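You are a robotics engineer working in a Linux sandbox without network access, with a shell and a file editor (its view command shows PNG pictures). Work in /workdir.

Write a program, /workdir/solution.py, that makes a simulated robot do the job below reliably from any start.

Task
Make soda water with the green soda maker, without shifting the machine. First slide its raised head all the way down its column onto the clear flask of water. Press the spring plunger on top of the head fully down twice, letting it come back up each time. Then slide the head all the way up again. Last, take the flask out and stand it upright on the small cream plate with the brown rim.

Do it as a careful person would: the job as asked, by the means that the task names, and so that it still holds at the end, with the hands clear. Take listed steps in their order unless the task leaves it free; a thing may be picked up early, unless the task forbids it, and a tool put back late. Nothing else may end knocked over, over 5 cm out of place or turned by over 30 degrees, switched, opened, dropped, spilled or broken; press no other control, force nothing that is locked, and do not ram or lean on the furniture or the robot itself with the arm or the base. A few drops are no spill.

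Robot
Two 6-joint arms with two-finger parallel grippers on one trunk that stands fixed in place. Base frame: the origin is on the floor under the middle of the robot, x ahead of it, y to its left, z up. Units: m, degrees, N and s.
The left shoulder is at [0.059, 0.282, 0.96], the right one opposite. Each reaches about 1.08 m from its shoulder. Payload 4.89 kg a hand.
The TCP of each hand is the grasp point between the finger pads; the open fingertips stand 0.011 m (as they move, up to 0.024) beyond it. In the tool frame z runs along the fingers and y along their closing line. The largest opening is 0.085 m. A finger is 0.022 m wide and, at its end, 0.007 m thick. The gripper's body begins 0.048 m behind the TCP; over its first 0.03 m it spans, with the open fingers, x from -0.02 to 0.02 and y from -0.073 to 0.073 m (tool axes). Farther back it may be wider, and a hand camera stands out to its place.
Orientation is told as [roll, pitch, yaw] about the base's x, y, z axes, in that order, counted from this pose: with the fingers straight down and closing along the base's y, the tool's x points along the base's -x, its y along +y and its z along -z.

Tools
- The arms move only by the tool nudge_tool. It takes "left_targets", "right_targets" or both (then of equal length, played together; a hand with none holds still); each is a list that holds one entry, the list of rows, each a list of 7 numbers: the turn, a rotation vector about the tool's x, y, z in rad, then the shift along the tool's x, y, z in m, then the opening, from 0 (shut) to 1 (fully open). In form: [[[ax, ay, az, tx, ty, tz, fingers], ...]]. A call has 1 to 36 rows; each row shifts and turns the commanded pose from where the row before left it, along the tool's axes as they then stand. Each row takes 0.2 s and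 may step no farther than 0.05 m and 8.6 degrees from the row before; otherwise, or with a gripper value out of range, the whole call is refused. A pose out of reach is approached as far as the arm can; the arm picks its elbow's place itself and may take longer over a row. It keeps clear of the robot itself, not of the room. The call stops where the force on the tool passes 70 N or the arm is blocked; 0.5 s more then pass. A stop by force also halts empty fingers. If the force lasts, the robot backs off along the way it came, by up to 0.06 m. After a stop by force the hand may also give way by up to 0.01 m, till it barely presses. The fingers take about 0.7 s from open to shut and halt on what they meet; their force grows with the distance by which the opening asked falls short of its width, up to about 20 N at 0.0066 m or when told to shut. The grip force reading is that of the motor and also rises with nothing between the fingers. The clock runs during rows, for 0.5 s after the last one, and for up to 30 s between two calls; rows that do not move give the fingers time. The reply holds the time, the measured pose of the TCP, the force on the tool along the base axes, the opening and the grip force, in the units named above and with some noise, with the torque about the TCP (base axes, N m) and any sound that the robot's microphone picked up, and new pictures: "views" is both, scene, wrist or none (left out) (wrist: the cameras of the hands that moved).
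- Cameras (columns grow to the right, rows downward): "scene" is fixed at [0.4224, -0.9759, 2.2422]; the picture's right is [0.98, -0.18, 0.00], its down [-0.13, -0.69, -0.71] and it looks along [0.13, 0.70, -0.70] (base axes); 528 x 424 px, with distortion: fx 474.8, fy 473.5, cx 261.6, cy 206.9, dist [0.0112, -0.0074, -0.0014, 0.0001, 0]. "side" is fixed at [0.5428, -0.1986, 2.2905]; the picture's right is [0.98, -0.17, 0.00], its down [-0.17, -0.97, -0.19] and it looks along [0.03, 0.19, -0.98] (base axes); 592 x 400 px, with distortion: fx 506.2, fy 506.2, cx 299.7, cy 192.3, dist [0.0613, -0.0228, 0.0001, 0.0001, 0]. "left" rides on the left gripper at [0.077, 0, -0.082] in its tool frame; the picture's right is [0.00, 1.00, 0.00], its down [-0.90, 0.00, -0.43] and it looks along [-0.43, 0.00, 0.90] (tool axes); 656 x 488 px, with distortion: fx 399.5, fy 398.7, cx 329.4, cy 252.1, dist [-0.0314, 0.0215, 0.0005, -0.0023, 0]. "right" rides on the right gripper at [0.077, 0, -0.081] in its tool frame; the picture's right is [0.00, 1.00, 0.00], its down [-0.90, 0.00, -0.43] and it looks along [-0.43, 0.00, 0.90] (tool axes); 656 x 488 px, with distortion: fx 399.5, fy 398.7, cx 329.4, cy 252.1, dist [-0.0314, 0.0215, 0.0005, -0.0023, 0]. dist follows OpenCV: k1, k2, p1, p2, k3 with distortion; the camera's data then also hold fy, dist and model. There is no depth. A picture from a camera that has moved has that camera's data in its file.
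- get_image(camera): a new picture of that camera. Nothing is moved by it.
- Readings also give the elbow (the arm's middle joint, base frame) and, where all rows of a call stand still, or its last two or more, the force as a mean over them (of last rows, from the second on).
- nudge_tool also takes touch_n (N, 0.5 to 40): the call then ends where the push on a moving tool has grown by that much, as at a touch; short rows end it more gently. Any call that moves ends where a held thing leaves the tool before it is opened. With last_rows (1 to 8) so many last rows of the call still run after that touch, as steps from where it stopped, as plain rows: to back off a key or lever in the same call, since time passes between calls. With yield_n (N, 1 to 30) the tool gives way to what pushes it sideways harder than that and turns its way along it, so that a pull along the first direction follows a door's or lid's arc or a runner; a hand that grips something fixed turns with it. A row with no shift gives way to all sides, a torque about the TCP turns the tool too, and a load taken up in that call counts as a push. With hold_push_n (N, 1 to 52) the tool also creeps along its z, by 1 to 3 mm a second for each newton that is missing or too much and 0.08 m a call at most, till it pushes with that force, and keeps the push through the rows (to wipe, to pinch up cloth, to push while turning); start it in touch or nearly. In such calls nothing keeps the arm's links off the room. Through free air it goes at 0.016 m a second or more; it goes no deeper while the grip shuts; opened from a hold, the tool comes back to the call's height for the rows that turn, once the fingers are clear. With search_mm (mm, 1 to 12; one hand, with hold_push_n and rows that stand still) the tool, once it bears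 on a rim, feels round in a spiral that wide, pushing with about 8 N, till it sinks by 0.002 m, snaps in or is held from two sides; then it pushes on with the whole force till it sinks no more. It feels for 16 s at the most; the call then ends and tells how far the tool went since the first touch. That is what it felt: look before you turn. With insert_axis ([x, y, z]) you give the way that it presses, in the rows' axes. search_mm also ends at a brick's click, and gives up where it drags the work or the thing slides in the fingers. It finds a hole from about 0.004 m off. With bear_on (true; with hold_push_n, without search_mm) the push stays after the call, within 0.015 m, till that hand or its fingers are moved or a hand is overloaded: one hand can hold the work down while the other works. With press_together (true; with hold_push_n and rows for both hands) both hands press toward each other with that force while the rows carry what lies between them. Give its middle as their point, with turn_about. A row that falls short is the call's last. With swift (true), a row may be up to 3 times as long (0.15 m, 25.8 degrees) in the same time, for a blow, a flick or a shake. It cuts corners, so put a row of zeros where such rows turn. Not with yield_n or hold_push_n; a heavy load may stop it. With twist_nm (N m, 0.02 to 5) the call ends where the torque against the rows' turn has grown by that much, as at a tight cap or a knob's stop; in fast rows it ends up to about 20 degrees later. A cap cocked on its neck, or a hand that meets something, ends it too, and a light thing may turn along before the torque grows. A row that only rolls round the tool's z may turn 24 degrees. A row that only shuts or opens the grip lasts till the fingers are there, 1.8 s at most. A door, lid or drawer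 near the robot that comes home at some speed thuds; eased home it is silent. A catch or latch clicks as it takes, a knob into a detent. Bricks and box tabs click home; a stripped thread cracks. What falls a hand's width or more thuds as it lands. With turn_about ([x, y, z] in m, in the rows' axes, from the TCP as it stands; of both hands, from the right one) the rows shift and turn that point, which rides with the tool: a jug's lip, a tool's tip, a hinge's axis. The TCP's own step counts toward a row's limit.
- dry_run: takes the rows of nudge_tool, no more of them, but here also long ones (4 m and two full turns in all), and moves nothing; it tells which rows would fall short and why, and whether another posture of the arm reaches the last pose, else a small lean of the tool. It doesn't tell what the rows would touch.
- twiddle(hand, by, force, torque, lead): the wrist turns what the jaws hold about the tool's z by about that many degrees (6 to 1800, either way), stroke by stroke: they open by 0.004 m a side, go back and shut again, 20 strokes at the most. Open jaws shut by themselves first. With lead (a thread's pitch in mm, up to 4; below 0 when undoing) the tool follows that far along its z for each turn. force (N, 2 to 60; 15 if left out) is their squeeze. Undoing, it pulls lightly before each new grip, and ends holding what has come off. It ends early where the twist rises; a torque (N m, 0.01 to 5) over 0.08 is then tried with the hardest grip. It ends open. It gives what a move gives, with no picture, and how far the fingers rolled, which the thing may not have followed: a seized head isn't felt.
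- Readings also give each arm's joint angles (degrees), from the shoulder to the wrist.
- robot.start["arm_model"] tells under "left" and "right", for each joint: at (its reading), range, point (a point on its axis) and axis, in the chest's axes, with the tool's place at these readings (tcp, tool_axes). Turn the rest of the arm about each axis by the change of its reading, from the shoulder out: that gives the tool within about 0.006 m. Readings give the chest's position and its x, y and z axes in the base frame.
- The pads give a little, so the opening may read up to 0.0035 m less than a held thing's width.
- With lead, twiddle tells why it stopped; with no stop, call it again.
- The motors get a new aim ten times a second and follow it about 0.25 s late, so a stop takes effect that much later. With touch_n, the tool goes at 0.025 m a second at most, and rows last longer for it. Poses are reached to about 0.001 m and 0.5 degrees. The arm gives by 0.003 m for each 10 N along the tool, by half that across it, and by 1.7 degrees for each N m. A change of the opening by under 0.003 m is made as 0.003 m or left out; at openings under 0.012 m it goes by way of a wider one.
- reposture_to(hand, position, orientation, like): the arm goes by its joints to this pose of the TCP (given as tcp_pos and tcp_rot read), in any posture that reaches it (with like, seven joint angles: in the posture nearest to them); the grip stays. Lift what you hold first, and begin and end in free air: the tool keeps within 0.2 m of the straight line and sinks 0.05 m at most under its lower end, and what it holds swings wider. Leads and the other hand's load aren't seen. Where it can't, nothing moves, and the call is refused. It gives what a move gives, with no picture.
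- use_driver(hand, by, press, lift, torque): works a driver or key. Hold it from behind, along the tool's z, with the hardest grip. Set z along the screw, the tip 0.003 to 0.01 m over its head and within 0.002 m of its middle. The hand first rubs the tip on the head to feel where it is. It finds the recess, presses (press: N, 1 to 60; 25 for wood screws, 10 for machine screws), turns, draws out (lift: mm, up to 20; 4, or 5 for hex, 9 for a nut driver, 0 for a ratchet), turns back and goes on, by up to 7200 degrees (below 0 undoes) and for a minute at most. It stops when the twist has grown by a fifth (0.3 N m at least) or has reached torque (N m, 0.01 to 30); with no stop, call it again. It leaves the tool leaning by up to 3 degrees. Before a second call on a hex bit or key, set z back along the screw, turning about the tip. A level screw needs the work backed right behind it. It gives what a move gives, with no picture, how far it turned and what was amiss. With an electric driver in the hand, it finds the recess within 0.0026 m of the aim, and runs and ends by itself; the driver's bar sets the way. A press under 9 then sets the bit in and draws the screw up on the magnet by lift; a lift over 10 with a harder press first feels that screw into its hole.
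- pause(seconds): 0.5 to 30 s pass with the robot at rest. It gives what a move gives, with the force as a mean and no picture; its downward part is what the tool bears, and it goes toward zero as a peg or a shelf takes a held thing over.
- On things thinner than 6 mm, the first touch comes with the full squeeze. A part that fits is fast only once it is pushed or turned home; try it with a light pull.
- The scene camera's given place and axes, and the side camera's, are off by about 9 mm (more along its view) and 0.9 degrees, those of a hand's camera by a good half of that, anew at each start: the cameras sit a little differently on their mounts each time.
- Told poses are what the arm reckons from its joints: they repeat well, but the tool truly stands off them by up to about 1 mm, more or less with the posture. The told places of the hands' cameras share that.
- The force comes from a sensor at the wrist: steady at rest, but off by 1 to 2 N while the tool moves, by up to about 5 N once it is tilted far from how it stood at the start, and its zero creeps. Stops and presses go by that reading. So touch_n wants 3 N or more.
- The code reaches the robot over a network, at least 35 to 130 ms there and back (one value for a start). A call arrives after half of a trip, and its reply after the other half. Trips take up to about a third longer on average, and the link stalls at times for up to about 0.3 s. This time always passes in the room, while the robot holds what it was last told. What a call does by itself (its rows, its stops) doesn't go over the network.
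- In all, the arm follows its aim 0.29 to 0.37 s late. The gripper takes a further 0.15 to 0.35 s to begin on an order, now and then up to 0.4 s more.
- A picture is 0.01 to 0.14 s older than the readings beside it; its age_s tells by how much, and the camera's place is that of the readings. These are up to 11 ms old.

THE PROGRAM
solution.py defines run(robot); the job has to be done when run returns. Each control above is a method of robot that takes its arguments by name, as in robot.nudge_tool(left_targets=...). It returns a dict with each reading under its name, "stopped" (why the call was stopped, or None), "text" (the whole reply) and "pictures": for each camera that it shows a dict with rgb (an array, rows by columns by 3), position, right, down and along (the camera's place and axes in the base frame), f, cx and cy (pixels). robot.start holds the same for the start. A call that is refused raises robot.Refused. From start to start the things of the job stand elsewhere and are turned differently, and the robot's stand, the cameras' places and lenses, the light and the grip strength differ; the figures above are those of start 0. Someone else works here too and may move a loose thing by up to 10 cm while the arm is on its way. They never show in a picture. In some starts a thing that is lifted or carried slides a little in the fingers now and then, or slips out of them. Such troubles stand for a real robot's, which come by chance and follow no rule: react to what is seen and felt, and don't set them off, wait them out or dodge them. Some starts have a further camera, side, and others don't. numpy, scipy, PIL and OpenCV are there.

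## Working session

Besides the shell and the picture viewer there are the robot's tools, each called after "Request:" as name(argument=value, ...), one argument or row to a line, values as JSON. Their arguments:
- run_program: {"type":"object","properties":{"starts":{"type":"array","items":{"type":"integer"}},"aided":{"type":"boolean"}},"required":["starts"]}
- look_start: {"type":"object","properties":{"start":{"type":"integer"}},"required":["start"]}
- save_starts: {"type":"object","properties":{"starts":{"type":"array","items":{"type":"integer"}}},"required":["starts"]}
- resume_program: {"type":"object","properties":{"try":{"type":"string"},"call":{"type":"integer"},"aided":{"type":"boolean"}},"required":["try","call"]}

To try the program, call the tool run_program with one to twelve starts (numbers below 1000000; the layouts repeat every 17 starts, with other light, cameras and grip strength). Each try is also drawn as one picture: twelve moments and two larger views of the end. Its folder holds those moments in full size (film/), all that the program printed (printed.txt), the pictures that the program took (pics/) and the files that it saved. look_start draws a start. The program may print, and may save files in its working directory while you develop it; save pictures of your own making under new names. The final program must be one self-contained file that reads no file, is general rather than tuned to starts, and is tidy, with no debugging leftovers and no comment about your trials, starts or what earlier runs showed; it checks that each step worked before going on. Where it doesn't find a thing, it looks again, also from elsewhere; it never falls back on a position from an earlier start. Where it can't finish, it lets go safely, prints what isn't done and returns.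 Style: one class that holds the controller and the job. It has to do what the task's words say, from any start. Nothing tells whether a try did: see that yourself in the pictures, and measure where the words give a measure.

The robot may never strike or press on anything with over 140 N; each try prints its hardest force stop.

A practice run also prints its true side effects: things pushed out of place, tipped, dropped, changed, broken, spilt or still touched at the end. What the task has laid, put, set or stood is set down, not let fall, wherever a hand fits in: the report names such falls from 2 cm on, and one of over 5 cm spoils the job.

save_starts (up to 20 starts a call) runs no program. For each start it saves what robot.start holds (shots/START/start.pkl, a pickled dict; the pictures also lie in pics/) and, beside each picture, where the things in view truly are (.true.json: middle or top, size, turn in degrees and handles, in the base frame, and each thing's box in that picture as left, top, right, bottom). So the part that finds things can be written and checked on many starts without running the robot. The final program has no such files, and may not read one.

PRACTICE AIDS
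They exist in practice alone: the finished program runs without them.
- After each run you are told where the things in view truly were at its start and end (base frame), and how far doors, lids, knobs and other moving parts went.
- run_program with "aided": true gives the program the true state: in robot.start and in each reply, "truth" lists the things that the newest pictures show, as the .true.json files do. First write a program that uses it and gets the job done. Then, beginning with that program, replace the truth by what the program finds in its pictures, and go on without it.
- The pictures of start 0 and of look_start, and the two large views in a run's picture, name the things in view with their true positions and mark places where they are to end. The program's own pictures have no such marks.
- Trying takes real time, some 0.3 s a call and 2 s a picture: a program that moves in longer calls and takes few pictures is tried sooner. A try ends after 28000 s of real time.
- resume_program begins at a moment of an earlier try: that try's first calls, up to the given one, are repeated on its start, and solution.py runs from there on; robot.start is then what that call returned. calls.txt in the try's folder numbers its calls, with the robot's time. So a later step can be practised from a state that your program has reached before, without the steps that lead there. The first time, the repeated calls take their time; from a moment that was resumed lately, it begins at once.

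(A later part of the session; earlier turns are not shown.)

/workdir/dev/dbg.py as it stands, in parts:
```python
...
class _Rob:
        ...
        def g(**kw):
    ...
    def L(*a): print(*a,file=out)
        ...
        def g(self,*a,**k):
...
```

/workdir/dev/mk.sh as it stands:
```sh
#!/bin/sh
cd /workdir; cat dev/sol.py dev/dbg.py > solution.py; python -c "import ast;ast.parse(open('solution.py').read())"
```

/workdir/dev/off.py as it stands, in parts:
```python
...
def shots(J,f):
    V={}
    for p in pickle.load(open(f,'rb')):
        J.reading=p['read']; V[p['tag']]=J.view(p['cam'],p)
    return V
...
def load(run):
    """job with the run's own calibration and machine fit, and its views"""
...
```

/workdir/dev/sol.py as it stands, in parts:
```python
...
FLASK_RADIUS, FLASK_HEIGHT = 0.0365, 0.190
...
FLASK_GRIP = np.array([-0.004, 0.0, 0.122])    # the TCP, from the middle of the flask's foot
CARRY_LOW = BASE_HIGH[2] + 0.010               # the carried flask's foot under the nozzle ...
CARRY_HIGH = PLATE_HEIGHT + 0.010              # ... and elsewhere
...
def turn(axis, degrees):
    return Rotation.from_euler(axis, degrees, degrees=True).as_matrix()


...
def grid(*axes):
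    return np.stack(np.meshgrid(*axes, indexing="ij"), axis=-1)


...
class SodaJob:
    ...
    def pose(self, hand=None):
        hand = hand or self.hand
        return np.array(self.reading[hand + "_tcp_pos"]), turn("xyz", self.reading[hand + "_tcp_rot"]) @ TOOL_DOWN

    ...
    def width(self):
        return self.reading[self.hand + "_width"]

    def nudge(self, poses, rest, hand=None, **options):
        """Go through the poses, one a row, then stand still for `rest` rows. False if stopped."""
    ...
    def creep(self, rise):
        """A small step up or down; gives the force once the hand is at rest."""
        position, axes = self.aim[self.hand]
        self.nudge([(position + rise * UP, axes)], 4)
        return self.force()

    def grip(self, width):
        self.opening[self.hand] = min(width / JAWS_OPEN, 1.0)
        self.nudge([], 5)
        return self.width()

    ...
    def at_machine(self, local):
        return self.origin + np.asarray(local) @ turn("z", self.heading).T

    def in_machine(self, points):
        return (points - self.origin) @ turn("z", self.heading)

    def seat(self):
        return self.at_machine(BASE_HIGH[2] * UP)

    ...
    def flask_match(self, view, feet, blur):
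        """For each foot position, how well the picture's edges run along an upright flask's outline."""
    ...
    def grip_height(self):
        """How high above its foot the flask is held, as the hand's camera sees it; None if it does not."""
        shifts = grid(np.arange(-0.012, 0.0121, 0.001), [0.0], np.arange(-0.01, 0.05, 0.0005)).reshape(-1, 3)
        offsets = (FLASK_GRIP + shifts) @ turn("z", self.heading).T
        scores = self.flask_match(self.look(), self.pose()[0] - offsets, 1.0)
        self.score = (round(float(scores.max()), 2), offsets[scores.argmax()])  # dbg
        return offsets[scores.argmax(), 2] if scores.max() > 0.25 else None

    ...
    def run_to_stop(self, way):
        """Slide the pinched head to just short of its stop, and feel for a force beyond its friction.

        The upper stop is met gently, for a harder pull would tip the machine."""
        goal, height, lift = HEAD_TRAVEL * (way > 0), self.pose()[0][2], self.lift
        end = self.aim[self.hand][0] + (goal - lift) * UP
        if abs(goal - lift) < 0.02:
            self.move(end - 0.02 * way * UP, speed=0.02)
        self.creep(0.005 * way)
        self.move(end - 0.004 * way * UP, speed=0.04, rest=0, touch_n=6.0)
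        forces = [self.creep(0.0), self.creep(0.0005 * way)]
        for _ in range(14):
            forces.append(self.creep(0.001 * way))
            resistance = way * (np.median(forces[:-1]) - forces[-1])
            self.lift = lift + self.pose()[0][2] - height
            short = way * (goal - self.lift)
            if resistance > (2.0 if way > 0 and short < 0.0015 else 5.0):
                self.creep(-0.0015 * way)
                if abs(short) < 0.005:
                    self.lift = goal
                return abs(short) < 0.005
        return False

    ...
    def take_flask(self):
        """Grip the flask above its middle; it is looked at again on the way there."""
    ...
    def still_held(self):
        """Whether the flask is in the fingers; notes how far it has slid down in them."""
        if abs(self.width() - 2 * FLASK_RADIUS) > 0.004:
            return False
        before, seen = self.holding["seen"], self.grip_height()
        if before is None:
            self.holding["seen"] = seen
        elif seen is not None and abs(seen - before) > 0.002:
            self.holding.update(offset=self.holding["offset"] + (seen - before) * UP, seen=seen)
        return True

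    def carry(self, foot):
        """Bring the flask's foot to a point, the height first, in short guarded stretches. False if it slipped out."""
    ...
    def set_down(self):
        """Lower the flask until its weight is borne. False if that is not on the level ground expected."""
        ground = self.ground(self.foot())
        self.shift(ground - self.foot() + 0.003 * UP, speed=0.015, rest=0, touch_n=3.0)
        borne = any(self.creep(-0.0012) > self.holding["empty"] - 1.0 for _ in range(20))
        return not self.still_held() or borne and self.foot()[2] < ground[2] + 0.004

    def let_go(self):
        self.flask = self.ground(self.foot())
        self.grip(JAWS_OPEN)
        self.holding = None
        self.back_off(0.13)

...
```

View /workdir/runs/011_start20/film.png

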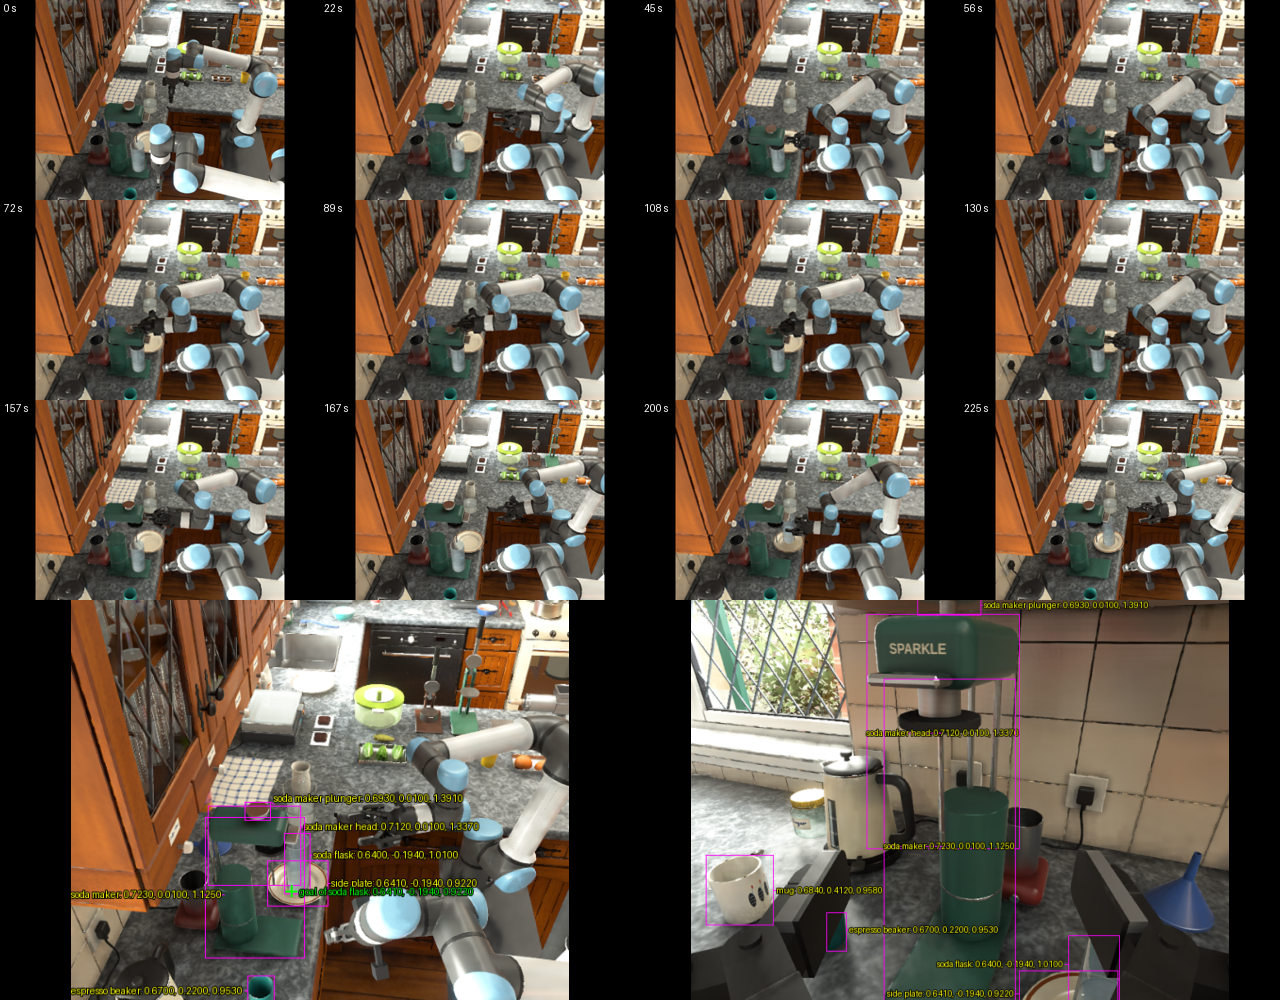

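```bash
cd /workdir && for k in 9 10 16 21; do echo == $k; grep -n "truth\|^> " runs/011_start$k/log.txt | sed -e "s/('flask.*//" | awk '{l=$0; sub(/^[0-9]+:/,"",l); if(l!=p) print $0; p=l}' | head -24 | cut -c1-100; done; grep -v truth runs/011_start9/log.txt | sed -n '18,45p;78,102p' | cut -c1-130
```

```text
== 9
1:> first_look []
7:> survey_machine []
9:      truth [(' head', [0.762, 0.01, 1.336], 0.1584), 
27:> slide_head [-1]
29:      truth [(' head', [0.762, 0.01, 1.336], 0.1584), 
34:> run_to_stop [-1]
48:      truth [(' head', [0.762, 0.01, 1.177], -0.0), 
52:> press_plunger []
54:      truth [(' head', [0.762, 0.01, 1.177], -0.0), 
69:> press_plunger []
71:      truth [(' head', [0.762, 0.01, 1.177], -0.0), 
87:> slide_head [1]
89:      truth [(' head', [0.762, 0.01, 1.177], -0.0), 
94:> run_to_stop [1]
108:      truth [(' head', [0.761, 0.01, 1.337], 0.16), 
110:> survey_plate []
112:      truth [(' head', [0.761, 0.01, 1.337], 0.16), 
120:> take_flask []
121:> survey_flask []
123:      truth [(' head', [0.761, 0.01, 1.337], 0.16), 
137:      truth [(' head', [0.761, 0.01, 1.337], 0.1599), 
139:> carry []
141:      truth [(' head', [0.761, 0.01, 1.337], 0.1599), 
143:> carry []
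== 10
1:> first_look []
6:> survey_machine []
8:      truth [(' head', [0.762, 0.01, 1.336], 0.1584), 
26:> slide_head [-1]
28:      truth [(' head', [0.762, 0.01, 1.336], 0.1584), 
33:> run_to_stop [-1]
48:      truth [(' head', [0.762, 0.01, 1.177], -0.0), 
52:> press_plunger []
54:      truth [(' head', [0.762, 0.01, 1.177], -0.0), 
70:> press_plunger []
72:      truth [(' head', [0.762, 0.01, 1.177], -0.0), 
88:> slide_head [1]
90:      truth [(' head', [0.762, 0.01, 1.177], -0.0), 
95:> run_to_stop [1]
108:      truth [(' head', [0.761, 0.01, 1.337], 0.16), 
110:> survey_plate []
112:      truth [(' head', [0.761, 0.01, 1.337], 0.16), 
120:> take_flask []
121:> survey_flask []
123:      truth [(' head', [0.761, 0.01, 1.337], 0.16), 
137:      truth [(' head', [0.761, 0.01, 1.337], 0.1599), 
139:> carry []
141:      truth [(' head', [0.761, 0.01, 1.337], 0.1599), 
143:> carry []
== 16
1:> first_look []
6:> survey_machine []
8:      truth [(' head', [0.762, 0.01, 1.336], 0.1584), 
26:> slide_head [-1]
28:      truth [(' head', [0.762, 0.01, 1.336], 0.1584), 
33:> run_to_stop [-1]
47:      truth [(' head', [0.762, 0.01, 1.177], -0.0), 
51:> press_plunger []
53:      truth [(' head', [0.762, 0.01, 1.177], -0.0), 
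68:> press_plunger []
70:      truth [(' head', [0.762, 0.01, 1.177], -0.0), 
85:> slide_head [1]
87:      truth [(' head', [0.762, 0.01, 1.177], -0.0), 
92:> run_to_stop [1]
105:      truth [(' head', [0.761, 0.01, 1.337], 0.16), 
107:> survey_plate []
109:      truth [(' head', [0.761, 0.01, 1.337], 0.16), 
117:> take_flask []
118:> survey_flask []
120:      truth [(' head', [0.761, 0.01, 1.337], 0.16), 
136:> carry []
138:      truth [(' head', [0.761, 0.01, 1.337], 0.1599), 
140:> carry []
142:      truth [(' head', [0.761, 0.01, 1.337], 0.1599), 
== 21
1:> first_look []
6:> survey_machine []
8:      truth [(' head', [0.712, -0.04, 1.336], 0.1584), 
26:> slide_head [-1]
28:      truth [(' head', [0.712, -0.04, 1.336], 0.1584), 
33:> run_to_stop [-1]
46:      truth [(' head', [0.712, -0.04, 1.177], -0.0), 
50:> press_plunger []
52:      truth [(' head', [0.712, -0.04, 1.177], -0.0), 
67:> press_plunger []
69:      truth [(' head', [0.712, -0.04, 1.177], -0.0), 
84:> slide_head [1]
86:      truth [(' head', [0.712, -0.04, 1.177], -0.0), 
91:> run_to_stop [1]
107:      truth [(' head', [0.711, -0.04, 1.337], 0.16), 
109:> survey_plate []
111:      truth [(' head', [0.711, -0.04, 1.337], 0.16), 
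119:> take_flask []
120:> survey_flask []
122:      truth [(' head', [0.711, -0.04, 1.337], 0.16), 
138:> carry []
140:      truth [(' head', [0.711, -0.04, 1.337], 0.1599), 
142:> carry []
144:      truth [(' head', [0.711, -0.04, 1.337], 0.1599), 
  = head_in_place right True score (61, 0.84, [1, 0])  0.0s
  = head_in_place right True score (110, 0.54, [-1, 0])  0.0s
    #7 r t=22.6 [0.5055, 0.0098, 1.3212] F [-0.9, -2.6, 1.8] w 0.0431 
  = find_flask  [0.7173 0.0126 0.9273] score 0.47  0.2s
> slide_head [-1]
    #8 r t=24.2 [0.5055, 0.0098, 1.3213] F [-0.9, -2.7, 1.9] w 0.0431 
  = head_in_place right True score (103, 0.61, [-1, 0])  0.0s
    #9 r t=26.5 [0.6052, 0.0095, 1.3216] F [-1.4, -2.2, 3.0] w 0.0431 
    #10 r t=29.2 [0.6453, 0.0094, 1.3213] F [-1.0, -3.0, 2.5] w 0.0431 
    #11 r t=31.6 [0.6452, 0.0094, 1.3212] F [-0.8, -1.9, 2.5] w 0.0092 
> run_to_stop [-1]
    #12 r t=33.3 [0.645, 0.0094, 1.317] F [-1.3, -1.7, 4.8] w 0.0087 
    #13 r t=40.6 [0.6452, 0.0094, 1.1669] F [-3.4, -3.6, 4.8] w 0.0087 
    #14 r t=42.3 [0.6453, 0.0094, 1.1667] F [-3.4, -3.5, 4.0] w 0.0087 
    #15 r t=44.1 [0.6452, 0.0096, 1.1661] F [-3.8, -3.1, 4.8] w 0.0087 
    #16 r t=45.9 [0.6453, 0.0095, 1.165] F [-4.0, -3.0, 4.9] w 0.0087 
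    #17 r t=47.6 [0.6453, 0.0096, 1.1644] F [-3.8, -1.8, 5.1] w 0.0087 
    #18 r t=49.4 [0.6454, 0.0095, 1.1634] F [-3.5, -3.3, 4.6] w 0.0087 
    #19 r t=51.2 [0.6454, 0.0095, 1.163] F [-3.3, -3.3, 5.6] w 0.0087 
    #20 r t=53.0 [0.6455, 0.0095, 1.163] F [-1.0, -1.4, 9.2] w 0.0092 
    #21 r t=54.7 [0.6455, 0.0095, 1.163] F [-0.5, -1.0, 10.9] w 0.0092 
    #22 r t=56.5 [0.6455, 0.0095, 1.163] F [-0.9, -0.8, 8.7] w 0.0092 
    #23 r t=59.7 [0.6455, 0.0095, 1.163] F [-0.7, -1.9, 3.3] w 0.0423 
    #24 r t=62.7 [0.506, 0.0098, 1.1612] F [-0.7, -2.7, 2.9] w 0.0423 
  = head_in_place right True score (104, 0.66, [-2, 1])  0.0s
  = find_flask  [0.716  0.0111 0.9273] score 0.645  0.2s
> press_plunger []
    #25 r t=67.8 [0.5658, 0.0099, 1.2814] F [0.0, -2.2, 2.2] w 0.0 
    #54 r t=128.4 [0.5066, 0.0102, 1.162] F [-1.1, -1.9, 3.3] w 0.0428 
  = head_in_place right True score (104, 0.65, [-2, 0])  0.0s
    #55 r t=130.8 [0.6065, 0.0099, 1.1621] F [-1.3, -2.5, 3.1] w 0.0428 
    #56 r t=133.5 [0.6466, 0.0095, 1.1622] F [-0.9, -2.0, 2.6] w 0.0428 
    #57 r t=135.8 [0.6465, 0.0096, 1.163] F [-0.7, -1.3, 5.0] w 0.0087 
> run_to_stop [1]
    #58 r t=137.7 [0.6468, 0.0096, 1.1656] F [-1.3, -2.4, -6.6] w 0.0087 
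    #59 r t=144.9 [0.6464, 0.0092, 1.3181] F [1.9, -2.9, -4.8] w 0.0092 
    #60 r t=146.7 [0.6463, 0.0092, 1.3182] F [1.7, -2.9, -3.4] w 0.0092 
    #61 r t=148.5 [0.6462, 0.0098, 1.3187] F [-2.5, -4.2, -4.6] w 0.0092 
    #62 r t=150.5 [0.6462, 0.0099, 1.3194] F [0.0, -2.0, -4.9] w 0.0092 
    #63 r t=152.2 [0.6463, 0.0096, 1.3208] F [-1.9, -2.5, -5.5] w 0.0092 
    #64 r t=154.0 [0.6461, 0.0097, 1.3213] F [0.1, -1.2, -5.5] w 0.0092 
    #65 r t=155.8 [0.6464, 0.0096, 1.3227] F [-1.2, -2.0, -4.4] w 0.0092 
    #66 r t=157.6 [0.6464, 0.0095, 1.323] F [-0.9, -2.0, -4.8] w 0.0092 
    #67 r t=159.3 [0.6467, 0.0094, 1.3236] F [-0.4, -2.3, -9.9] w 0.0092 
    #68 r t=161.1 [0.646, 0.0092, 1.3233] F [-0.3, -2.0, -4.1] w 0.0092 
    #69 r t=163.3 [0.646, 0.0092, 1.3233] F [-0.6, -2.3, 3.0] w 0.0423 
    #70 r t=166.2 [0.5057, 0.0103, 1.3225] F [-0.8, -2.0, 3.2] w 0.0423 
  = head_in_place right True score (103, 0.62, [-2, 0])  0.0s
> survey_plate []
    #71 r t=171.0 [0.4608, -0.2519, 1.178] F [0.6, -1.0, 1.7] w 0.0851 
  = find_plate right [ 0.6922 -0.2453  0.9093] score 0.819  0.4s
  = find_plate left [ 0.6922 -0.2293  0.9093] score 0.501  0.1s
  = find_plate scene [ 0.6802 -0.2693  0.9093] score 0.471  0.1s
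```

```bash
cd /workdir && cat > dev/fr.py <<'EOF'
import re,glob,sys,numpy as np
for d in sorted(sum([glob.glob(f'/workdir/runs/{a}*') for a in sys.argv[1:]],[])):
    try: L=[l for l in open(d+'/log.txt').read().split('\n') if 'truth' not in l]
    except Exception: continue
    F=lambda l:float(re.search(r'F \[.*?, .*?, (.*?)\]',l).group(1))
    out=[]
    for i,l in enumerate(L):
        if l.startswith('> run_to_stop'):
            free=F(L[i-2]); j=i+1; fs=[]
            while L[j].startswith('    #') and float(L[j].split(' w ')[1].split()[0])<0.02: fs.append(F(L[j])-free); j+=1
            out.append('%s slide %.1f peak %.1f n%d'%(l[14:],np.median(fs),max(fs,key=abs),len(fs)))
        if l.startswith('> press_plunger'):
            j=i+3; fs=[]
            while L[j].startswith('    #'): fs.append(F(L[j])); j+=1
            if fs: out.append('press %.0f n%d'%(max(fs)-fs[1],len(fs)))
    if out: print(d.split('/')[-1],' | '.join(out))
EOF
python dev/fr.py 00 01
```

```text
007_start8 [-1, 0.0] slide 2.9 peak 8.2 n10 | press 16 n12 | press 16 n11 | [1, 0.16] slide -8.9 peak -12.8 n11
008_start11 [-1] slide 2.7 peak 7.4 n10 | press 21 n14 | press 14 n13 | [1] slide -8.0 peak -9.2 n10
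008_start15 [-1] slide 2.3 peak 8.2 n10 | press 17 n13 | press 18 n13 | [1] slide -8.7 peak -12.2 n11
009_start12 [-1] slide 1.6 peak 7.3 n12 | press 13 n13 | press 19 n14 | [1] slide -8.1 peak -13.0 n9
009_start13 [-1] slide 2.2 peak 7.5 n10 | press 16 n13 | press 16 n13 | [1] slide -8.1 peak -10.6 n10
009_start14 [-1] slide 2.4 peak 8.7 n10 | press 16 n13 | press 15 n13 | [1] slide -8.7 peak -10.7 n10
009_start17 [-1] slide 2.6 peak 8.4 n12 | press 13 n13 | press 17 n14 | [1] slide -8.4 peak -12.7 n10
009_start18 [-1] slide 3.2 peak 8.3 n10 | press 17 n13 | press 18 n13 | [1] slide -8.3 peak -8.9 n8
009_start21 [-1] slide 2.4 peak 6.5 n7 | press 20 n13 | press 21 n13 | [1] slide -8.0 peak -12.7 n13
009_start22 [-1] slide 2.8 peak 8.0 n9 | press 17 n13 | press 17 n13 | [1] slide -8.3 peak -10.8 n11
009_start9 [-1] slide 2.6 peak 9.3 n11 | press 20 n14 | press 20 n14 | [1] slide -7.8 peak -11.6 n9
011_start10 [-1] slide 2.1 peak 7.5 n12 | press 20 n14 | press 19 n14 | [1] slide -8.2 peak -10.5 n10
011_start16 [-1] slide 2.5 peak 8.2 n11 | press 14 n13 | press 13 n13 | [1] slide -8.7 peak -11.5 n10
011_start19 [-1] slide 2.7 peak 9.3 n12 | press 15 n13 | press 23 n14 | [1] slide -8.4 peak -14.3 n11
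011_start20 [-1] slide 2.1 peak 8.6 n11 | press 16 n13 | press 16 n13 | [1] slide -8.6 peak -13.4 n12
011_start21 [-1] slide 2.6 peak 8.7 n10 | press 19 n13 | press 18 n13 | [1] slide -9.0 peak -13.2 n13
011_start9 [-1] slide 2.4 peak 8.4 n11 | press 13 n13 | press 20 n14 | [1] slide -7.4 peak -12.5 n11
```

```bash
cd /workdir/dev && cat > t8.py <<'EOF'
from off import *
np.set_printoptions(precision=2)
for run in sys.argv[1:]:
    J,V=load(run); out=[]
    for v in V:
        if v['camera']!='right' or v['read']['right_width']>0.078 or v['read']['right_width']<0.07: continue
        J.reading=v['read']
        zs=np.arange(-0.01,0.066,0.0005)
        sh=grid(np.arange(-0.012,0.0121,0.001),[0.0],zs).reshape(-1,3)
        off=(FLASK_GRIP+sh)@turn('z',J.heading).T
        sc=J.flask_match(v,J.pose()[0]-off,1.0).reshape(25,-1).max(0)
        b=sc.argmax(); far=np.abs(zs-zs[b])>0.004; s2=np.where(far,sc,-1).argmax()
        tz=J.pose()[0][2]-(v['truth']['soda flask']['centre'][2]-0.095)
        out.append('%.2f(%+.1f)/%.2f@%.0f'%(sc[b],1000*(zs[b]+FLASK_GRIP[2]-tz),sc[s2],1000*zs[s2]))
    print(run,' '.join(out))
EOF
python t8.py 011_start9 011_start10 011_start16 011_start19 011_start20 011_start21; grep -n "truth\|grip_height\|^> " ../runs/011_start10/log.txt | grep -c truth; python - <<'EOF'
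import pickle
for r in ('011_start10','011_start21'):
    print([p['tag'] for p in pickle.load(open(f'/workdir/runs/{r}/shots.pkl','rb'))])
EOF
```

```text
011_start9 0.48(+0.1)/0.15@3 0.47(+0.0)/0.15@-8 0.44(+0.3)/0.19@3 0.53(+0.5)/0.18@-10 0.51(-0.2)/0.17@-10 0.52(+0.5)/0.17@12 0.44(+0.9)/0.21@-10 0.42(-0.2)/0.18@5 0.49(+0.1)/0.17@3
011_start10 0.41(+0.7)/0.23@-6 0.44(+1.0)/0.19@-4 0.42(-0.1)/0.19@5 0.44(+0.3)/0.16@-6 0.39(-0.2)/0.23@5 0.37(+0.3)/0.23@-6 0.28(+1.0)/0.16@-5 0.38(+0.4)/0.20@6 0.37(+1.0)/0.20@-6 0.35(+0.1)/0.25@-8
011_start16 0.48(+0.8)/0.21@-3 0.49(+1.4)/0.21@-5 0.48(+0.5)/0.20@-4 0.48(+1.0)/0.19@-5 0.42(+0.7)/0.20@15 0.42(+0.5)/0.19@-4 0.42(+0.8)/0.21@-4 0.42(+1.1)/0.17@-4 0.41(+0.4)/0.29@-4
011_start19 0.57(+0.9)/0.27@-7 0.55(+0.7)/0.25@-5 0.56(+0.5)/0.25@-5 0.48(+1.4)/0.23@-6 0.53(+0.4)/0.23@6 0.50(+0.6)/0.29@5 0.49(+0.6)/0.33@-6 0.46(+0.6)/0.25@-5 0.46(+0.7)/0.25@-4 0.48(+0.4)/0.35@-8
011_start20 0.52(-0.9)/0.28@7 0.48(+0.3)/0.30@7 0.47(-0.3)/0.29@9 0.45(-0.9)/0.27@10 0.45(-0.6)/0.26@5 0.44(-0.1)/0.25@6 0.41(-0.1)/0.25@7 0.50(+0.2)/0.29@-4
011_start21 0.41(+0.6)/0.15@4 0.35(+0.4)/0.13@4 0.42(+0.9)/0.17@4 0.44(+0.8)/0.18@6 0.50(+0.9)/0.23@4 0.48(+0.4)/0.24@4 0.39(+0.2)/0.16@4 0.39(+0.6)/0.17@6
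39
['0 survey_machine', '1 survey_machine', '2 survey_machine', '3 survey_machine', '4 start', '5 slide_head', '6 slide_head', '7 start', '8 press_plunger', '9 press_plunger', '10 slide_head', '11 slide_head', '12 survey_plate', '13 survey_plate', '14 survey_plate', '15 survey_plate', '16 survey_flask', '17 survey_flask', '18 take_flask', '19 take_flask', '20 take_flask', '21 carry', '22 carry', '23 carry', '24 carry', '25 carry', '26 carry', '27 carry', '28 carry', '29 plate_moved', '30 set_down', '31 plate_moved', '32 survey_flask', '33 survey_flask', '34 survey_plate', '35 survey_plate', '36 survey_plate', '37 survey_plate', '38 keep_head_up']
['0 survey_machine', '1 survey_machine', '2 survey_machine', '3 survey_machine', '4 start', '5 slide_head', '6 slide_head', '7 start', '8 press_plunger', '9 press_plunger', '10 slide_head', '11 slide_head', '12 survey_plate', '13 survey_plate', '14 survey_plate', '15 survey_plate', '16 survey_flask', '17 survey_flask', '18 take_flask', '19 take_flask', '20 take_flask', '21 carry', '22 carry', '23 carry', '24 carry', '25 carry', '26 carry', '27 plate_moved', '28 set_down', '29 plate_moved', '30 survey_flask', '31 survey_flask', '32 survey_plate', '33 survey_plate', '34 survey_plate', '35 survey_plate', '36 keep_head_up']
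```

```bash
cd /workdir && python - <<'EOF'
s=open('dev/sol.py').read()
def rep(a,b,n=1):
    global s
    assert s.count(a)==n,(a,s.count(a))
    s=s.replace(a,b)
rep("np.arange(-0.01, 0.05, 0.0005)","np.arange(-0.006, 0.065, 0.0005)")
rep("if scores.max() > 0.25 else None","if scores.max() > 0.2 else None")
rep("""        for _ in range(14):
            forces.append(self.creep(0.001 * way))""","""        for _ in range(22):
            forces.append(self.creep(0.0006 * way))""")
rep("forces = [self.creep(0.0), self.creep(0.0005 * way)]","forces = [self.creep(0.0), self.creep(0.0006 * way)]")
rep('''        if abs(self.width() - 2 * FLASK_RADIUS) > 0.004:
            return False
        before''','''        if self.width() > 2 * FLASK_RADIUS + 0.002:
            self.grip(0.0)
        if abs(self.width() - 2 * FLASK_RADIUS) > 0.004:
            return False
        before''')
open('dev/sol.py','w').write(s)
EOF
cat > dev/e5.py <<'EOF'

# ---- forced troubles (development only)
import os as _os
_q='/workdir/dev/scen.txt'
_Base=SodaJob
def _next():
    l=open(_q).read().split(); open(_q,'w').write(' '.join(l[1:]+l[:1])); return l[0]
def run(robot):
    sc=_next(); print('scenario',sc); J=_Base(robot); once={}
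    if sc=='seat':
        prep=J.prepare
        def prepare():
            prep(); J.take_flask(); J.carry(J.at_machine([-0.02,0.025,CARRY_LOW])); J.set_down(); J.let_go(); J.flask=J.seat()
        J.prepare=prepare
    if sc.startswith('plate'):
        d={'plateA':[0.0,0.08,0],'plateB':[0.07,-0.05,0]}[sc]; tf=J.take_flask
        def take():
            tf()
            if not once: once[1]=1; J.plate=J.plate+d
        J.take_flask=take
    if sc.startswith('slip'):
        co=J.carry_over
        def carry_over(goal):
            if not once:
                once[1]=1; g=J.in_machine(goal); way=np.r_[g[:2]-[0,-0.06],0]; way/=np.linalg.norm(way)
                J.carry(J.at_machine([0,0,CARRY_LOW])); J.carry(J.at_machine([0,-0.06,CARRY_LOW]))
                if sc=='slipbase': p=np.array([0,-0.075,CARRY_HIGH])
                else: p=np.r_[g[:2],CARRY_HIGH]-way*{'sliprim':0.10,'slipin':0.075}[sc]
                J.carry(J.at_machine(p))
                J.opening[J.hand]=0.97; J.nudge([],3); J.opening[J.hand]=0.0
                if not J.still_held(): return False
            return co(goal)
        J.carry_over=carry_over
    J.run()
EOF
echo "seat plateA plateB slipbase sliprim slipin" > dev/scen.txt; cat dev/sol.py dev/e5.py dev/dbg.py > solution.py
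```

```text
(no output)
```

Request:
run_program(
  starts=[1],
  aided=true,
)

```text
start 1: the program ran to its end; ended at 315 s after 191 calls; force stops 0; side effects: none; picture: runs/012_start1/film.png
truly, at the start (base frame, m): soda maker head middle [0.712, -0.04, 1.336], slid to 0.1584 (shut 0.0, open 0.16); soda maker plunger middle [0.693, -0.04, 1.39], slid to -0.0 (shut 0.0, open 0.012); soda flask middle [0.668, -0.04, 1.023], turned 0.0 degrees; side plate middle [0.697, -0.279, 0.922], turned -18.0 degrees; mug middle [0.684, 0.362, 0.958], turned 40.0 degrees; espresso beaker middle [0.67, 0.17, 0.953], turned 0.0 degrees; soda maker middle [0.723, -0.04, 1.125], turned -90.0 degrees; water jug middle [0.68, -0.55, 0.982], turned 90.0 degrees; kettle lid middle [0.911, 0.265, 1.125], turned to -0.0 degrees (shut 0.0, open 82.0); kettle switch middle [0.813, 0.213, 0.948], turned to 0.0 degrees (shut 0.0, open 14.0); descaler drawer middle [0.875, -0.363, 1.46], slid to 0.0 (shut 0.0, open 0.16); coffee filter drawer middle [0.875, 0.163, 1.46], slid to 0.0 (shut 0.0, open 0.16)
truly, at the end (base frame, m): soda maker head middle [0.711, -0.04, 1.337], slid to 0.1599 (shut 0.0, open 0.16); soda maker plunger middle [0.692, -0.04, 1.391], slid to -0.0 (shut 0.0, open 0.012); soda flask middle [0.697, -0.28, 1.01], turned 3.0 degrees; side plate middle [0.697, -0.279, 0.922], turned -18.0 degrees; soda maker middle [0.722, -0.04, 1.125], turned -90.0 degrees; espresso beaker middle [0.67, 0.17, 0.953], turned 0.0 degrees; mug middle [0.684, 0.362, 0.958], turned 40.0 degrees
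truly, parts that move: soda maker head slides from 0 (shut) to 160 (open) mm: 158.4 at the start, 0 to 160 on the way, 159.9 at the end; soda maker plunger slides from 0 (shut) to 12 (open) mm: -0 at the start, -0 to 12 on the way, -0 at the end; kettle lid turns from 0 (shut) to 82 (open) degrees: -0 at the start, -0 to -0 on the way, -0 at the end; kettle switch turns from 0 (shut) to 14 (open) degrees: 0 at the start, 0 to 0 on the way, 0 at the end; descaler drawer slides from 0 (shut) to 160 (open) mm: 0 at the start, 0 to 0 on the way, 0 at the end; coffee filter drawer slides from 0 (shut) to 160 (open) mm: 0 at the start, 0 to 0 on the way, 0 at the end; frother button slides from 0 (shut) to 3 (open) mm: -0 at the start, -0 to -0 on the way, -0 at the end; tea strainer drawer slides from 0 (shut) to 369 (open) mm: 0 at the start, 0 to 0 on the way, 0 at the end
scenario seat
The soda water is made and stands on the plate.
```

```bash
cd /workdir && cat dev/scen.txt; echo; grep -v "grip_height" runs/012_start1/log.txt | sed -e "s/(' head'[^)]*), //" -e "s/, ('plate'.*//" | awk '/truth/{if($0==p)next; p=$0} {print}' | sed -n '20,125p' | cut -c1-120 | grep -v "^    #" ; python dev/fr.py 012
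```

```text
plateA plateB slipbase sliprim slipin seat
> take_flask []
> survey_flask []
  = find_flask  [ 0.6691 -0.0384  0.9275] score 0.712  0.3s
  = find_flask  [ 0.6717 -0.0382  0.9275] score 0.661  0.2s
  = find_flask  [ 0.6702 -0.0383  0.9275] score 0.682  0.5s
  = find_flask  [ 0.6659 -0.0387  0.9275] score 0.65  0.1s
  = find_flask  [ 0.67   -0.0381  0.9275] score 0.654  0.5s
      truth [('flask', [0.669, -0.037, 1.023], 0)
> carry []
      truth [('flask', [0.669, -0.038, 1.032], 0)
      truth [('flask', [0.648, -0.014, 1.033], 0)
> set_down []
      truth [('flask', [0.648, -0.014, 1.023], 0)
> let_go []
  = find_flask  None score 0.184  0.2s
> survey_flask []
  = find_flask  [ 0.6491 -0.0134  0.9275] score 0.671  0.3s
> take_flask []
> survey_flask []
  = find_flask  [ 0.6496 -0.0134  0.9275] score 0.682  0.4s
  = find_flask  [ 0.6513 -0.0138  0.9275] score 0.686  0.2s
  = find_flask  [ 0.6501 -0.0134  0.9275] score 0.675  0.5s
  = find_flask  [ 0.6463 -0.0131  0.9275] score 0.626  0.2s
  = find_flask  [ 0.6487 -0.0135  0.9275] score 0.643  0.7s
      truth [('flask', [0.649, -0.014, 1.023], 0)
> put_on_seat []
> carry []
      truth [('flask', [0.648, -0.014, 1.031], 0)
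      truth [('flask', [0.67, -0.014, 1.033], 0)
> carry []
      truth [('flask', [0.67, -0.039, 1.032], 0)
> carry []
> set_down []
      truth [('flask', [0.67, -0.039, 1.023], 0)
> let_go []
  = find_flask  [ 0.6695 -0.0388  0.9275] score 0.667  0.2s
> slide_head [-1]
  = head_in_place right True score (100, 0.66, [-1, 0])  0.0s
> run_to_stop [-1]
  = head_in_place right True score (99, 0.63, [0, 0])  0.0s
  = find_flask  [ 0.6708 -0.0383  0.9275] score 0.602  0.2s
> press_plunger []
  = head_in_place right True score (76, 0.77, [0, -1])  0.0s
012_start1 [-1] slide 2.3 peak 7.4 n16 | press 20 n14 | press 21 n14 | [1] slide -8.3 peak -10.9 n12
```

Request:
run_program(
  starts=[2,3,4,5,6],
  aided=true,
)

```text
start 2: the program ran to its end; ended at 235 s after 145 calls; force stops 0; side effects: none; picture: runs/013_start2/film.png
truly, at the start (base frame, m): soda maker head middle [0.712, 0.01, 1.336], slid to 0.1584 (shut 0.0, open 0.16); soda maker plunger middle [0.693, 0.01, 1.39], slid to -0.0 (shut 0.0, open 0.012); soda flask middle [0.668, 0.01, 1.023], turned 0.0 degrees; side plate middle [0.727, -0.258, 0.922], turned 37.0 degrees; espresso beaker middle [0.67, 0.22, 0.953], turned 0.0 degrees; mug middle [0.684, 0.412, 0.958], turned 40.0 degrees; water jug middle [0.68, -0.5, 0.982], turned 90.0 degrees; kettle switch middle [0.813, 0.263, 0.948], turned to 0.0 degrees (shut 0.0, open 14.0); kettle lid middle [0.911, 0.315, 1.125], turned to -0.0 degrees (shut 0.0, open 82.0); soda maker middle [0.723, 0.01, 1.125], turned -90.0 degrees; descaler drawer middle [0.875, -0.313, 1.46], slid to 0.0 (shut 0.0, open 0.16); coffee filter drawer middle [0.875, 0.213, 1.46], slid to 0.0 (shut 0.0, open 0.16)
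truly, at the end (base frame, m): soda maker head middle [0.712, 0.01, 1.337], slid to 0.1599 (shut 0.0, open 0.16); soda maker plunger middle [0.693, 0.01, 1.391], slid to -0.0 (shut 0.0, open 0.012); soda flask middle [0.727, -0.257, 1.01], turned 0.0 degrees; side plate middle [0.727, -0.258, 0.922], turned 37.0 degrees; soda maker middle [0.723, 0.01, 1.125], turned -90.0 degrees; espresso beaker middle [0.67, 0.22, 0.953], turned 0.0 degrees; mug middle [0.684, 0.412, 0.958], turned 40.0 degrees
truly, parts that move: soda maker head slides from 0 (shut) to 160 (open) mm: 158.4 at the start, -0 to 160 on the way, 159.9 at the end; soda maker plunger slides from 0 (shut) to 12 (open) mm: -0 at the start, -0 to 12 on the way, -0 at the end; kettle switch turns from 0 (shut) to 14 (open) degrees: 0 at the start, 0 to 0 on the way, 0 at the end; kettle lid turns from 0 (shut) to 82 (open) degrees: -0 at the start, -0 to -0 on the way, -0 at the end; descaler drawer slides from 0 (shut) to 160 (open) mm: 0 at the start, 0 to 0 on the way, 0 at the end; coffee filter drawer slides from 0 (shut) to 160 (open) mm: 0 at the start, 0 to 0 on the way, 0 at the end; paper straw drawer slides from 0 (shut) to 160 (open) mm: 0 at the start, 0 to 0 on the way, 0 at the end; frother button slides from 0 (shut) to 3 (open) mm: -0 at the start, -0 to -0 on the way, -0 at the end
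scenario plateA
The soda water is made and stands on the plate.

start 3: the program ran to its end; ended at 239 s after 143 calls; force stops 0; side effects: none; picture: runs/013_start3/film.png
truly, at the start (base frame, m): soda maker head middle [0.712, 0.01, 1.336], slid to 0.1584 (shut 0.0, open 0.16); soda maker plunger middle [0.693, 0.01, 1.39], slid to -0.0 (shut 0.0, open 0.012); soda flask middle [0.668, 0.01, 1.023], turned 0.0 degrees; side plate middle [0.641, -0.194, 0.922], turned 70.0 degrees; espresso beaker middle [0.67, 0.22, 0.953], turned 0.0 degrees; mug middle [0.684, 0.412, 0.958], turned 40.0 degrees; water jug middle [0.68, -0.5, 0.982], turned 90.0 degrees; kettle switch middle [0.813, 0.263, 0.948], turned to 0.0 degrees (shut 0.0, open 14.0); kettle lid middle [0.911, 0.315, 1.125], turned to -0.0 degrees (shut 0.0, open 82.0); soda maker middle [0.723, 0.01, 1.125], turned -90.0 degrees; descaler drawer middle [0.875, -0.313, 1.46], slid to 0.0 (shut 0.0, open 0.16); coffee filter drawer middle [0.875, 0.213, 1.46], slid to 0.0 (shut 0.0, open 0.16)
truly, at the end (base frame, m): soda maker head middle [0.711, 0.01, 1.337], slid to 0.1598 (shut 0.0, open 0.16); soda maker plunger middle [0.692, 0.01, 1.391], slid to -0.0 (shut 0.0, open 0.012); soda flask middle [0.639, -0.194, 1.01], turned -1.0 degrees; side plate middle [0.641, -0.194, 0.922], turned 70.0 degrees; espresso beaker middle [0.67, 0.22, 0.953], turned 0.0 degrees; soda maker middle [0.722, 0.01, 1.125], turned -90.0 degrees; mug middle [0.684, 0.412, 0.958], turned 40.0 degrees
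truly, parts that move: soda maker head slides from 0 (shut) to 160 (open) mm: 158.4 at the start, -0 to 160 on the way, 159.8 at the end; soda maker plunger slides from 0 (shut) to 12 (open) mm: -0 at the start, -0 to 12 on the way, -0 at the end; kettle switch turns from 0 (shut) to 14 (open) degrees: 0 at the start, 0 to 0 on the way, 0 at the end; kettle lid turns from 0 (shut) to 82 (open) degrees: -0 at the start, -0 to -0 on the way, -0 at the end; descaler drawer slides from 0 (shut) to 160 (open) mm: 0 at the start, 0 to 0 on the way, 0 at the end; coffee filter drawer slides from 0 (shut) to 160 (open) mm: 0 at the start, 0 to 0 on the way, 0 at the end; paper straw drawer slides from 0 (shut) to 160 (open) mm: 0 at the start, 0 to 0 on the way, 0 at the end; frother button slides from 0 (shut) to 3 (open) mm: -0 at the start, -0 to -0 on the way, -0 at the end
scenario slipbase
The soda water is made and stands on the plate.

start 4: the program ran to its end; ended at 232 s after 145 calls; force stops 0; side effects: none; picture: runs/013_start4/film.png
truly, at the start (base frame, m): soda maker head middle [0.712, -0.04, 1.336], slid to 0.1584 (shut 0.0, open 0.16); soda maker plunger middle [0.693, -0.04, 1.39], slid to -0.0 (shut 0.0, open 0.012); soda flask middle [0.668, -0.04, 1.023], turned 0.0 degrees; side plate middle [0.68, -0.268, 0.922], turned 150.0 degrees; mug middle [0.684, 0.362, 0.958], turned 40.0 degrees; espresso beaker middle [0.67, 0.17, 0.953], turned 0.0 degrees; soda maker middle [0.723, -0.04, 1.125], turned -90.0 degrees; water jug middle [0.68, -0.55, 0.982], turned 90.0 degrees; kettle lid middle [0.911, 0.265, 1.125], turned to -0.0 degrees (shut 0.0, open 82.0); kettle switch middle [0.813, 0.213, 0.948], turned to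 0.0 degrees (shut 0.0, open 14.0); descaler drawer middle [0.875, -0.363, 1.46], slid to 0.0 (shut 0.0, open 0.16); coffee filter drawer middle [0.875, 0.163, 1.46], slid to 0.0 (shut 0.0, open 0.16)
truly, at the end (base frame, m): soda maker head middle [0.712, -0.04, 1.337], slid to 0.1599 (shut 0.0, open 0.16); soda maker plunger middle [0.693, -0.04, 1.391], slid to -0.0 (shut 0.0, open 0.012); soda flask middle [0.677, -0.262, 1.01], turned 0.0 degrees; side plate middle [0.68, -0.268, 0.922], turned 150.0 degrees; soda maker middle [0.723, -0.04, 1.125], turned -90.0 degrees; espresso beaker middle [0.67, 0.17, 0.953], turned 0.0 degrees; mug middle [0.684, 0.362, 0.958], turned 40.0 degrees
truly, parts that move: soda maker head slides from 0 (shut) to 160 (open) mm: 158.4 at the start, -0 to 160 on the way, 159.9 at the end; soda maker plunger slides from 0 (shut) to 12 (open) mm: -0 at the start, -0 to 12 on the way, -0 at the end; kettle lid turns from 0 (shut) to 82 (open) degrees: -0 at the start, -0 to -0 on the way, -0 at the end; kettle switch turns from 0 (shut) to 14 (open) degrees: 0 at the start, 0 to 0 on the way, 0 at the end; descaler drawer slides from 0 (shut) to 160 (open) mm: 0 at the start, 0 to 0 on the way, 0 at the end; coffee filter drawer slides from 0 (shut) to 160 (open) mm: 0 at the start, 0 to 0 on the way, 0 at the end; paper straw drawer slides from 0 (shut) to 160 (open) mm: 0 at the start, 0 to 0 on the way, 0 at the end; frother button slides from 0 (shut) to 3 (open) mm: -0 at the start, -0 to -0 on the way, -0 at the end
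scenario slipin
The soda water is made and stands on the plate.

start 5: the program ran to its end; ended at 251 s after 147 calls; force stops 0; side effects: none; picture: runs/013_start5/film.png
truly, at the start (base frame, m): soda maker head middle [0.762, 0.01, 1.336], slid to 0.1584 (shut 0.0, open 0.16); soda maker plunger middle [0.743, 0.01, 1.39], slid to -0.0 (shut 0.0, open 0.012); soda flask middle [0.718, 0.01, 1.023], turned 0.0 degrees; side plate middle [0.743, -0.234, 0.922], turned 164.0 degrees; espresso beaker middle [0.72, 0.22, 0.953], turned 0.0 degrees; mug middle [0.734, 0.412, 0.958], turned 40.0 degrees; water jug middle [0.73, -0.5, 0.982], turned 90.0 degrees
truly, at the end (base frame, m): soda maker head middle [0.762, 0.01, 1.337], slid to 0.1599 (shut 0.0, open 0.16); soda maker plunger middle [0.742, 0.01, 1.391], slid to -0.0 (shut 0.0, open 0.012); soda flask middle [0.736, -0.234, 1.01], turned 0.0 degrees; side plate middle [0.741, -0.235, 0.922], turned 162.0 degrees; espresso beaker middle [0.72, 0.22, 0.953], turned 0.0 degrees; mug middle [0.734, 0.412, 0.958], turned 40.0 degrees; soda maker middle [0.772, 0.01, 1.125], turned -90.0 degrees
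truly, parts that move: soda maker head slides from 0 (shut) to 160 (open) mm: 158.4 at the start, -0 to 160 on the way, 159.9 at the end; soda maker plunger slides from 0 (shut) to 12 (open) mm: -0 at the start, -0 to 12 on the way, -0 at the end; paper straw drawer slides from 0 (shut) to 160 (open) mm: 0 at the start, 0 to 0 on the way, 0 at the end; coffee filter drawer slides from 0 (shut) to 160 (open) mm: 0 at the start, 0 to 0 on the way, 0 at the end; descaler drawer slides from 0 (shut) to 160 (open) mm: 0 at the start, 0 to 0 on the way, 0 at the end; kettle switch turns from 0 (shut) to 14 (open) degrees: 0 at the start, 0 to 0 on the way, 0 at the end; kettle lid turns from 0 (shut) to 82 (open) degrees: -0 at the start, -0 to -0 on the way, -0 at the end; frother button slides from 0 (shut) to 3 (open) mm: -0 at the start, -0 to -0 on the way, -0 at the end
scenario sliprim
The soda water is made and stands on the plate.

start 6: the program ran to its end; ended at 248 s after 146 calls; force stops 0; side effects: none; picture: runs/013_start6/film.png
truly, at the start (base frame, m): soda maker head middle [0.762, 0.01, 1.336], slid to 0.1584 (shut 0.0, open 0.16); soda maker plunger middle [0.743, 0.01, 1.39], slid to -0.0 (shut 0.0, open 0.012); soda flask middle [0.718, 0.01, 1.023], turned 0.0 degrees; side plate middle [0.729, -0.192, 0.922], turned 180.0 degrees; espresso beaker middle [0.72, 0.22, 0.953], turned 0.0 degrees; mug middle [0.734, 0.412, 0.958], turned 40.0 degrees; water jug middle [0.73, -0.5, 0.982], turned 90.0 degrees
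truly, at the end (base frame, m): soda maker head middle [0.762, 0.01, 1.337], slid to 0.1599 (shut 0.0, open 0.16); soda maker plunger middle [0.743, 0.01, 1.391], slid to -0.0 (shut 0.0, open 0.012); soda flask middle [0.725, -0.189, 1.01], turned 1.0 degrees; side plate middle [0.729, -0.192, 0.922], turned 180.0 degrees; soda maker middle [0.773, 0.01, 1.125], turned -90.0 degrees
truly, parts that move: soda maker head slides from 0 (shut) to 160 (open) mm: 158.4 at the start, -0 to 160 on the way, 159.9 at the end; soda maker plunger slides from 0 (shut) to 12 (open) mm: -0 at the start, -0 to 12 on the way, -0 at the end; paper straw drawer slides from 0 (shut) to 160 (open) mm: 0 at the start, 0 to 0 on the way, 0 at the end; coffee filter drawer slides from 0 (shut) to 160 (open) mm: 0 at the start, 0 to 0 on the way, 0 at the end; descaler drawer slides from 0 (shut) to 160 (open) mm: 0 at the start, 0 to 0 on the way, 0 at the end; frother button slides from 0 (shut) to 3 (open) mm: -0 at the start, -0 to -0 on the way, -0 at the end; kettle switch turns from 0 (shut) to 14 (open) degrees: 0 at the start, 0 to 0 on the way, 0 at the end; kettle lid turns from 0 (shut) to 82 (open) degrees: -0 at the start, -0 to -0 on the way, -0 at the end
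scenario plateB
The soda water is made and stands on the plate.
```

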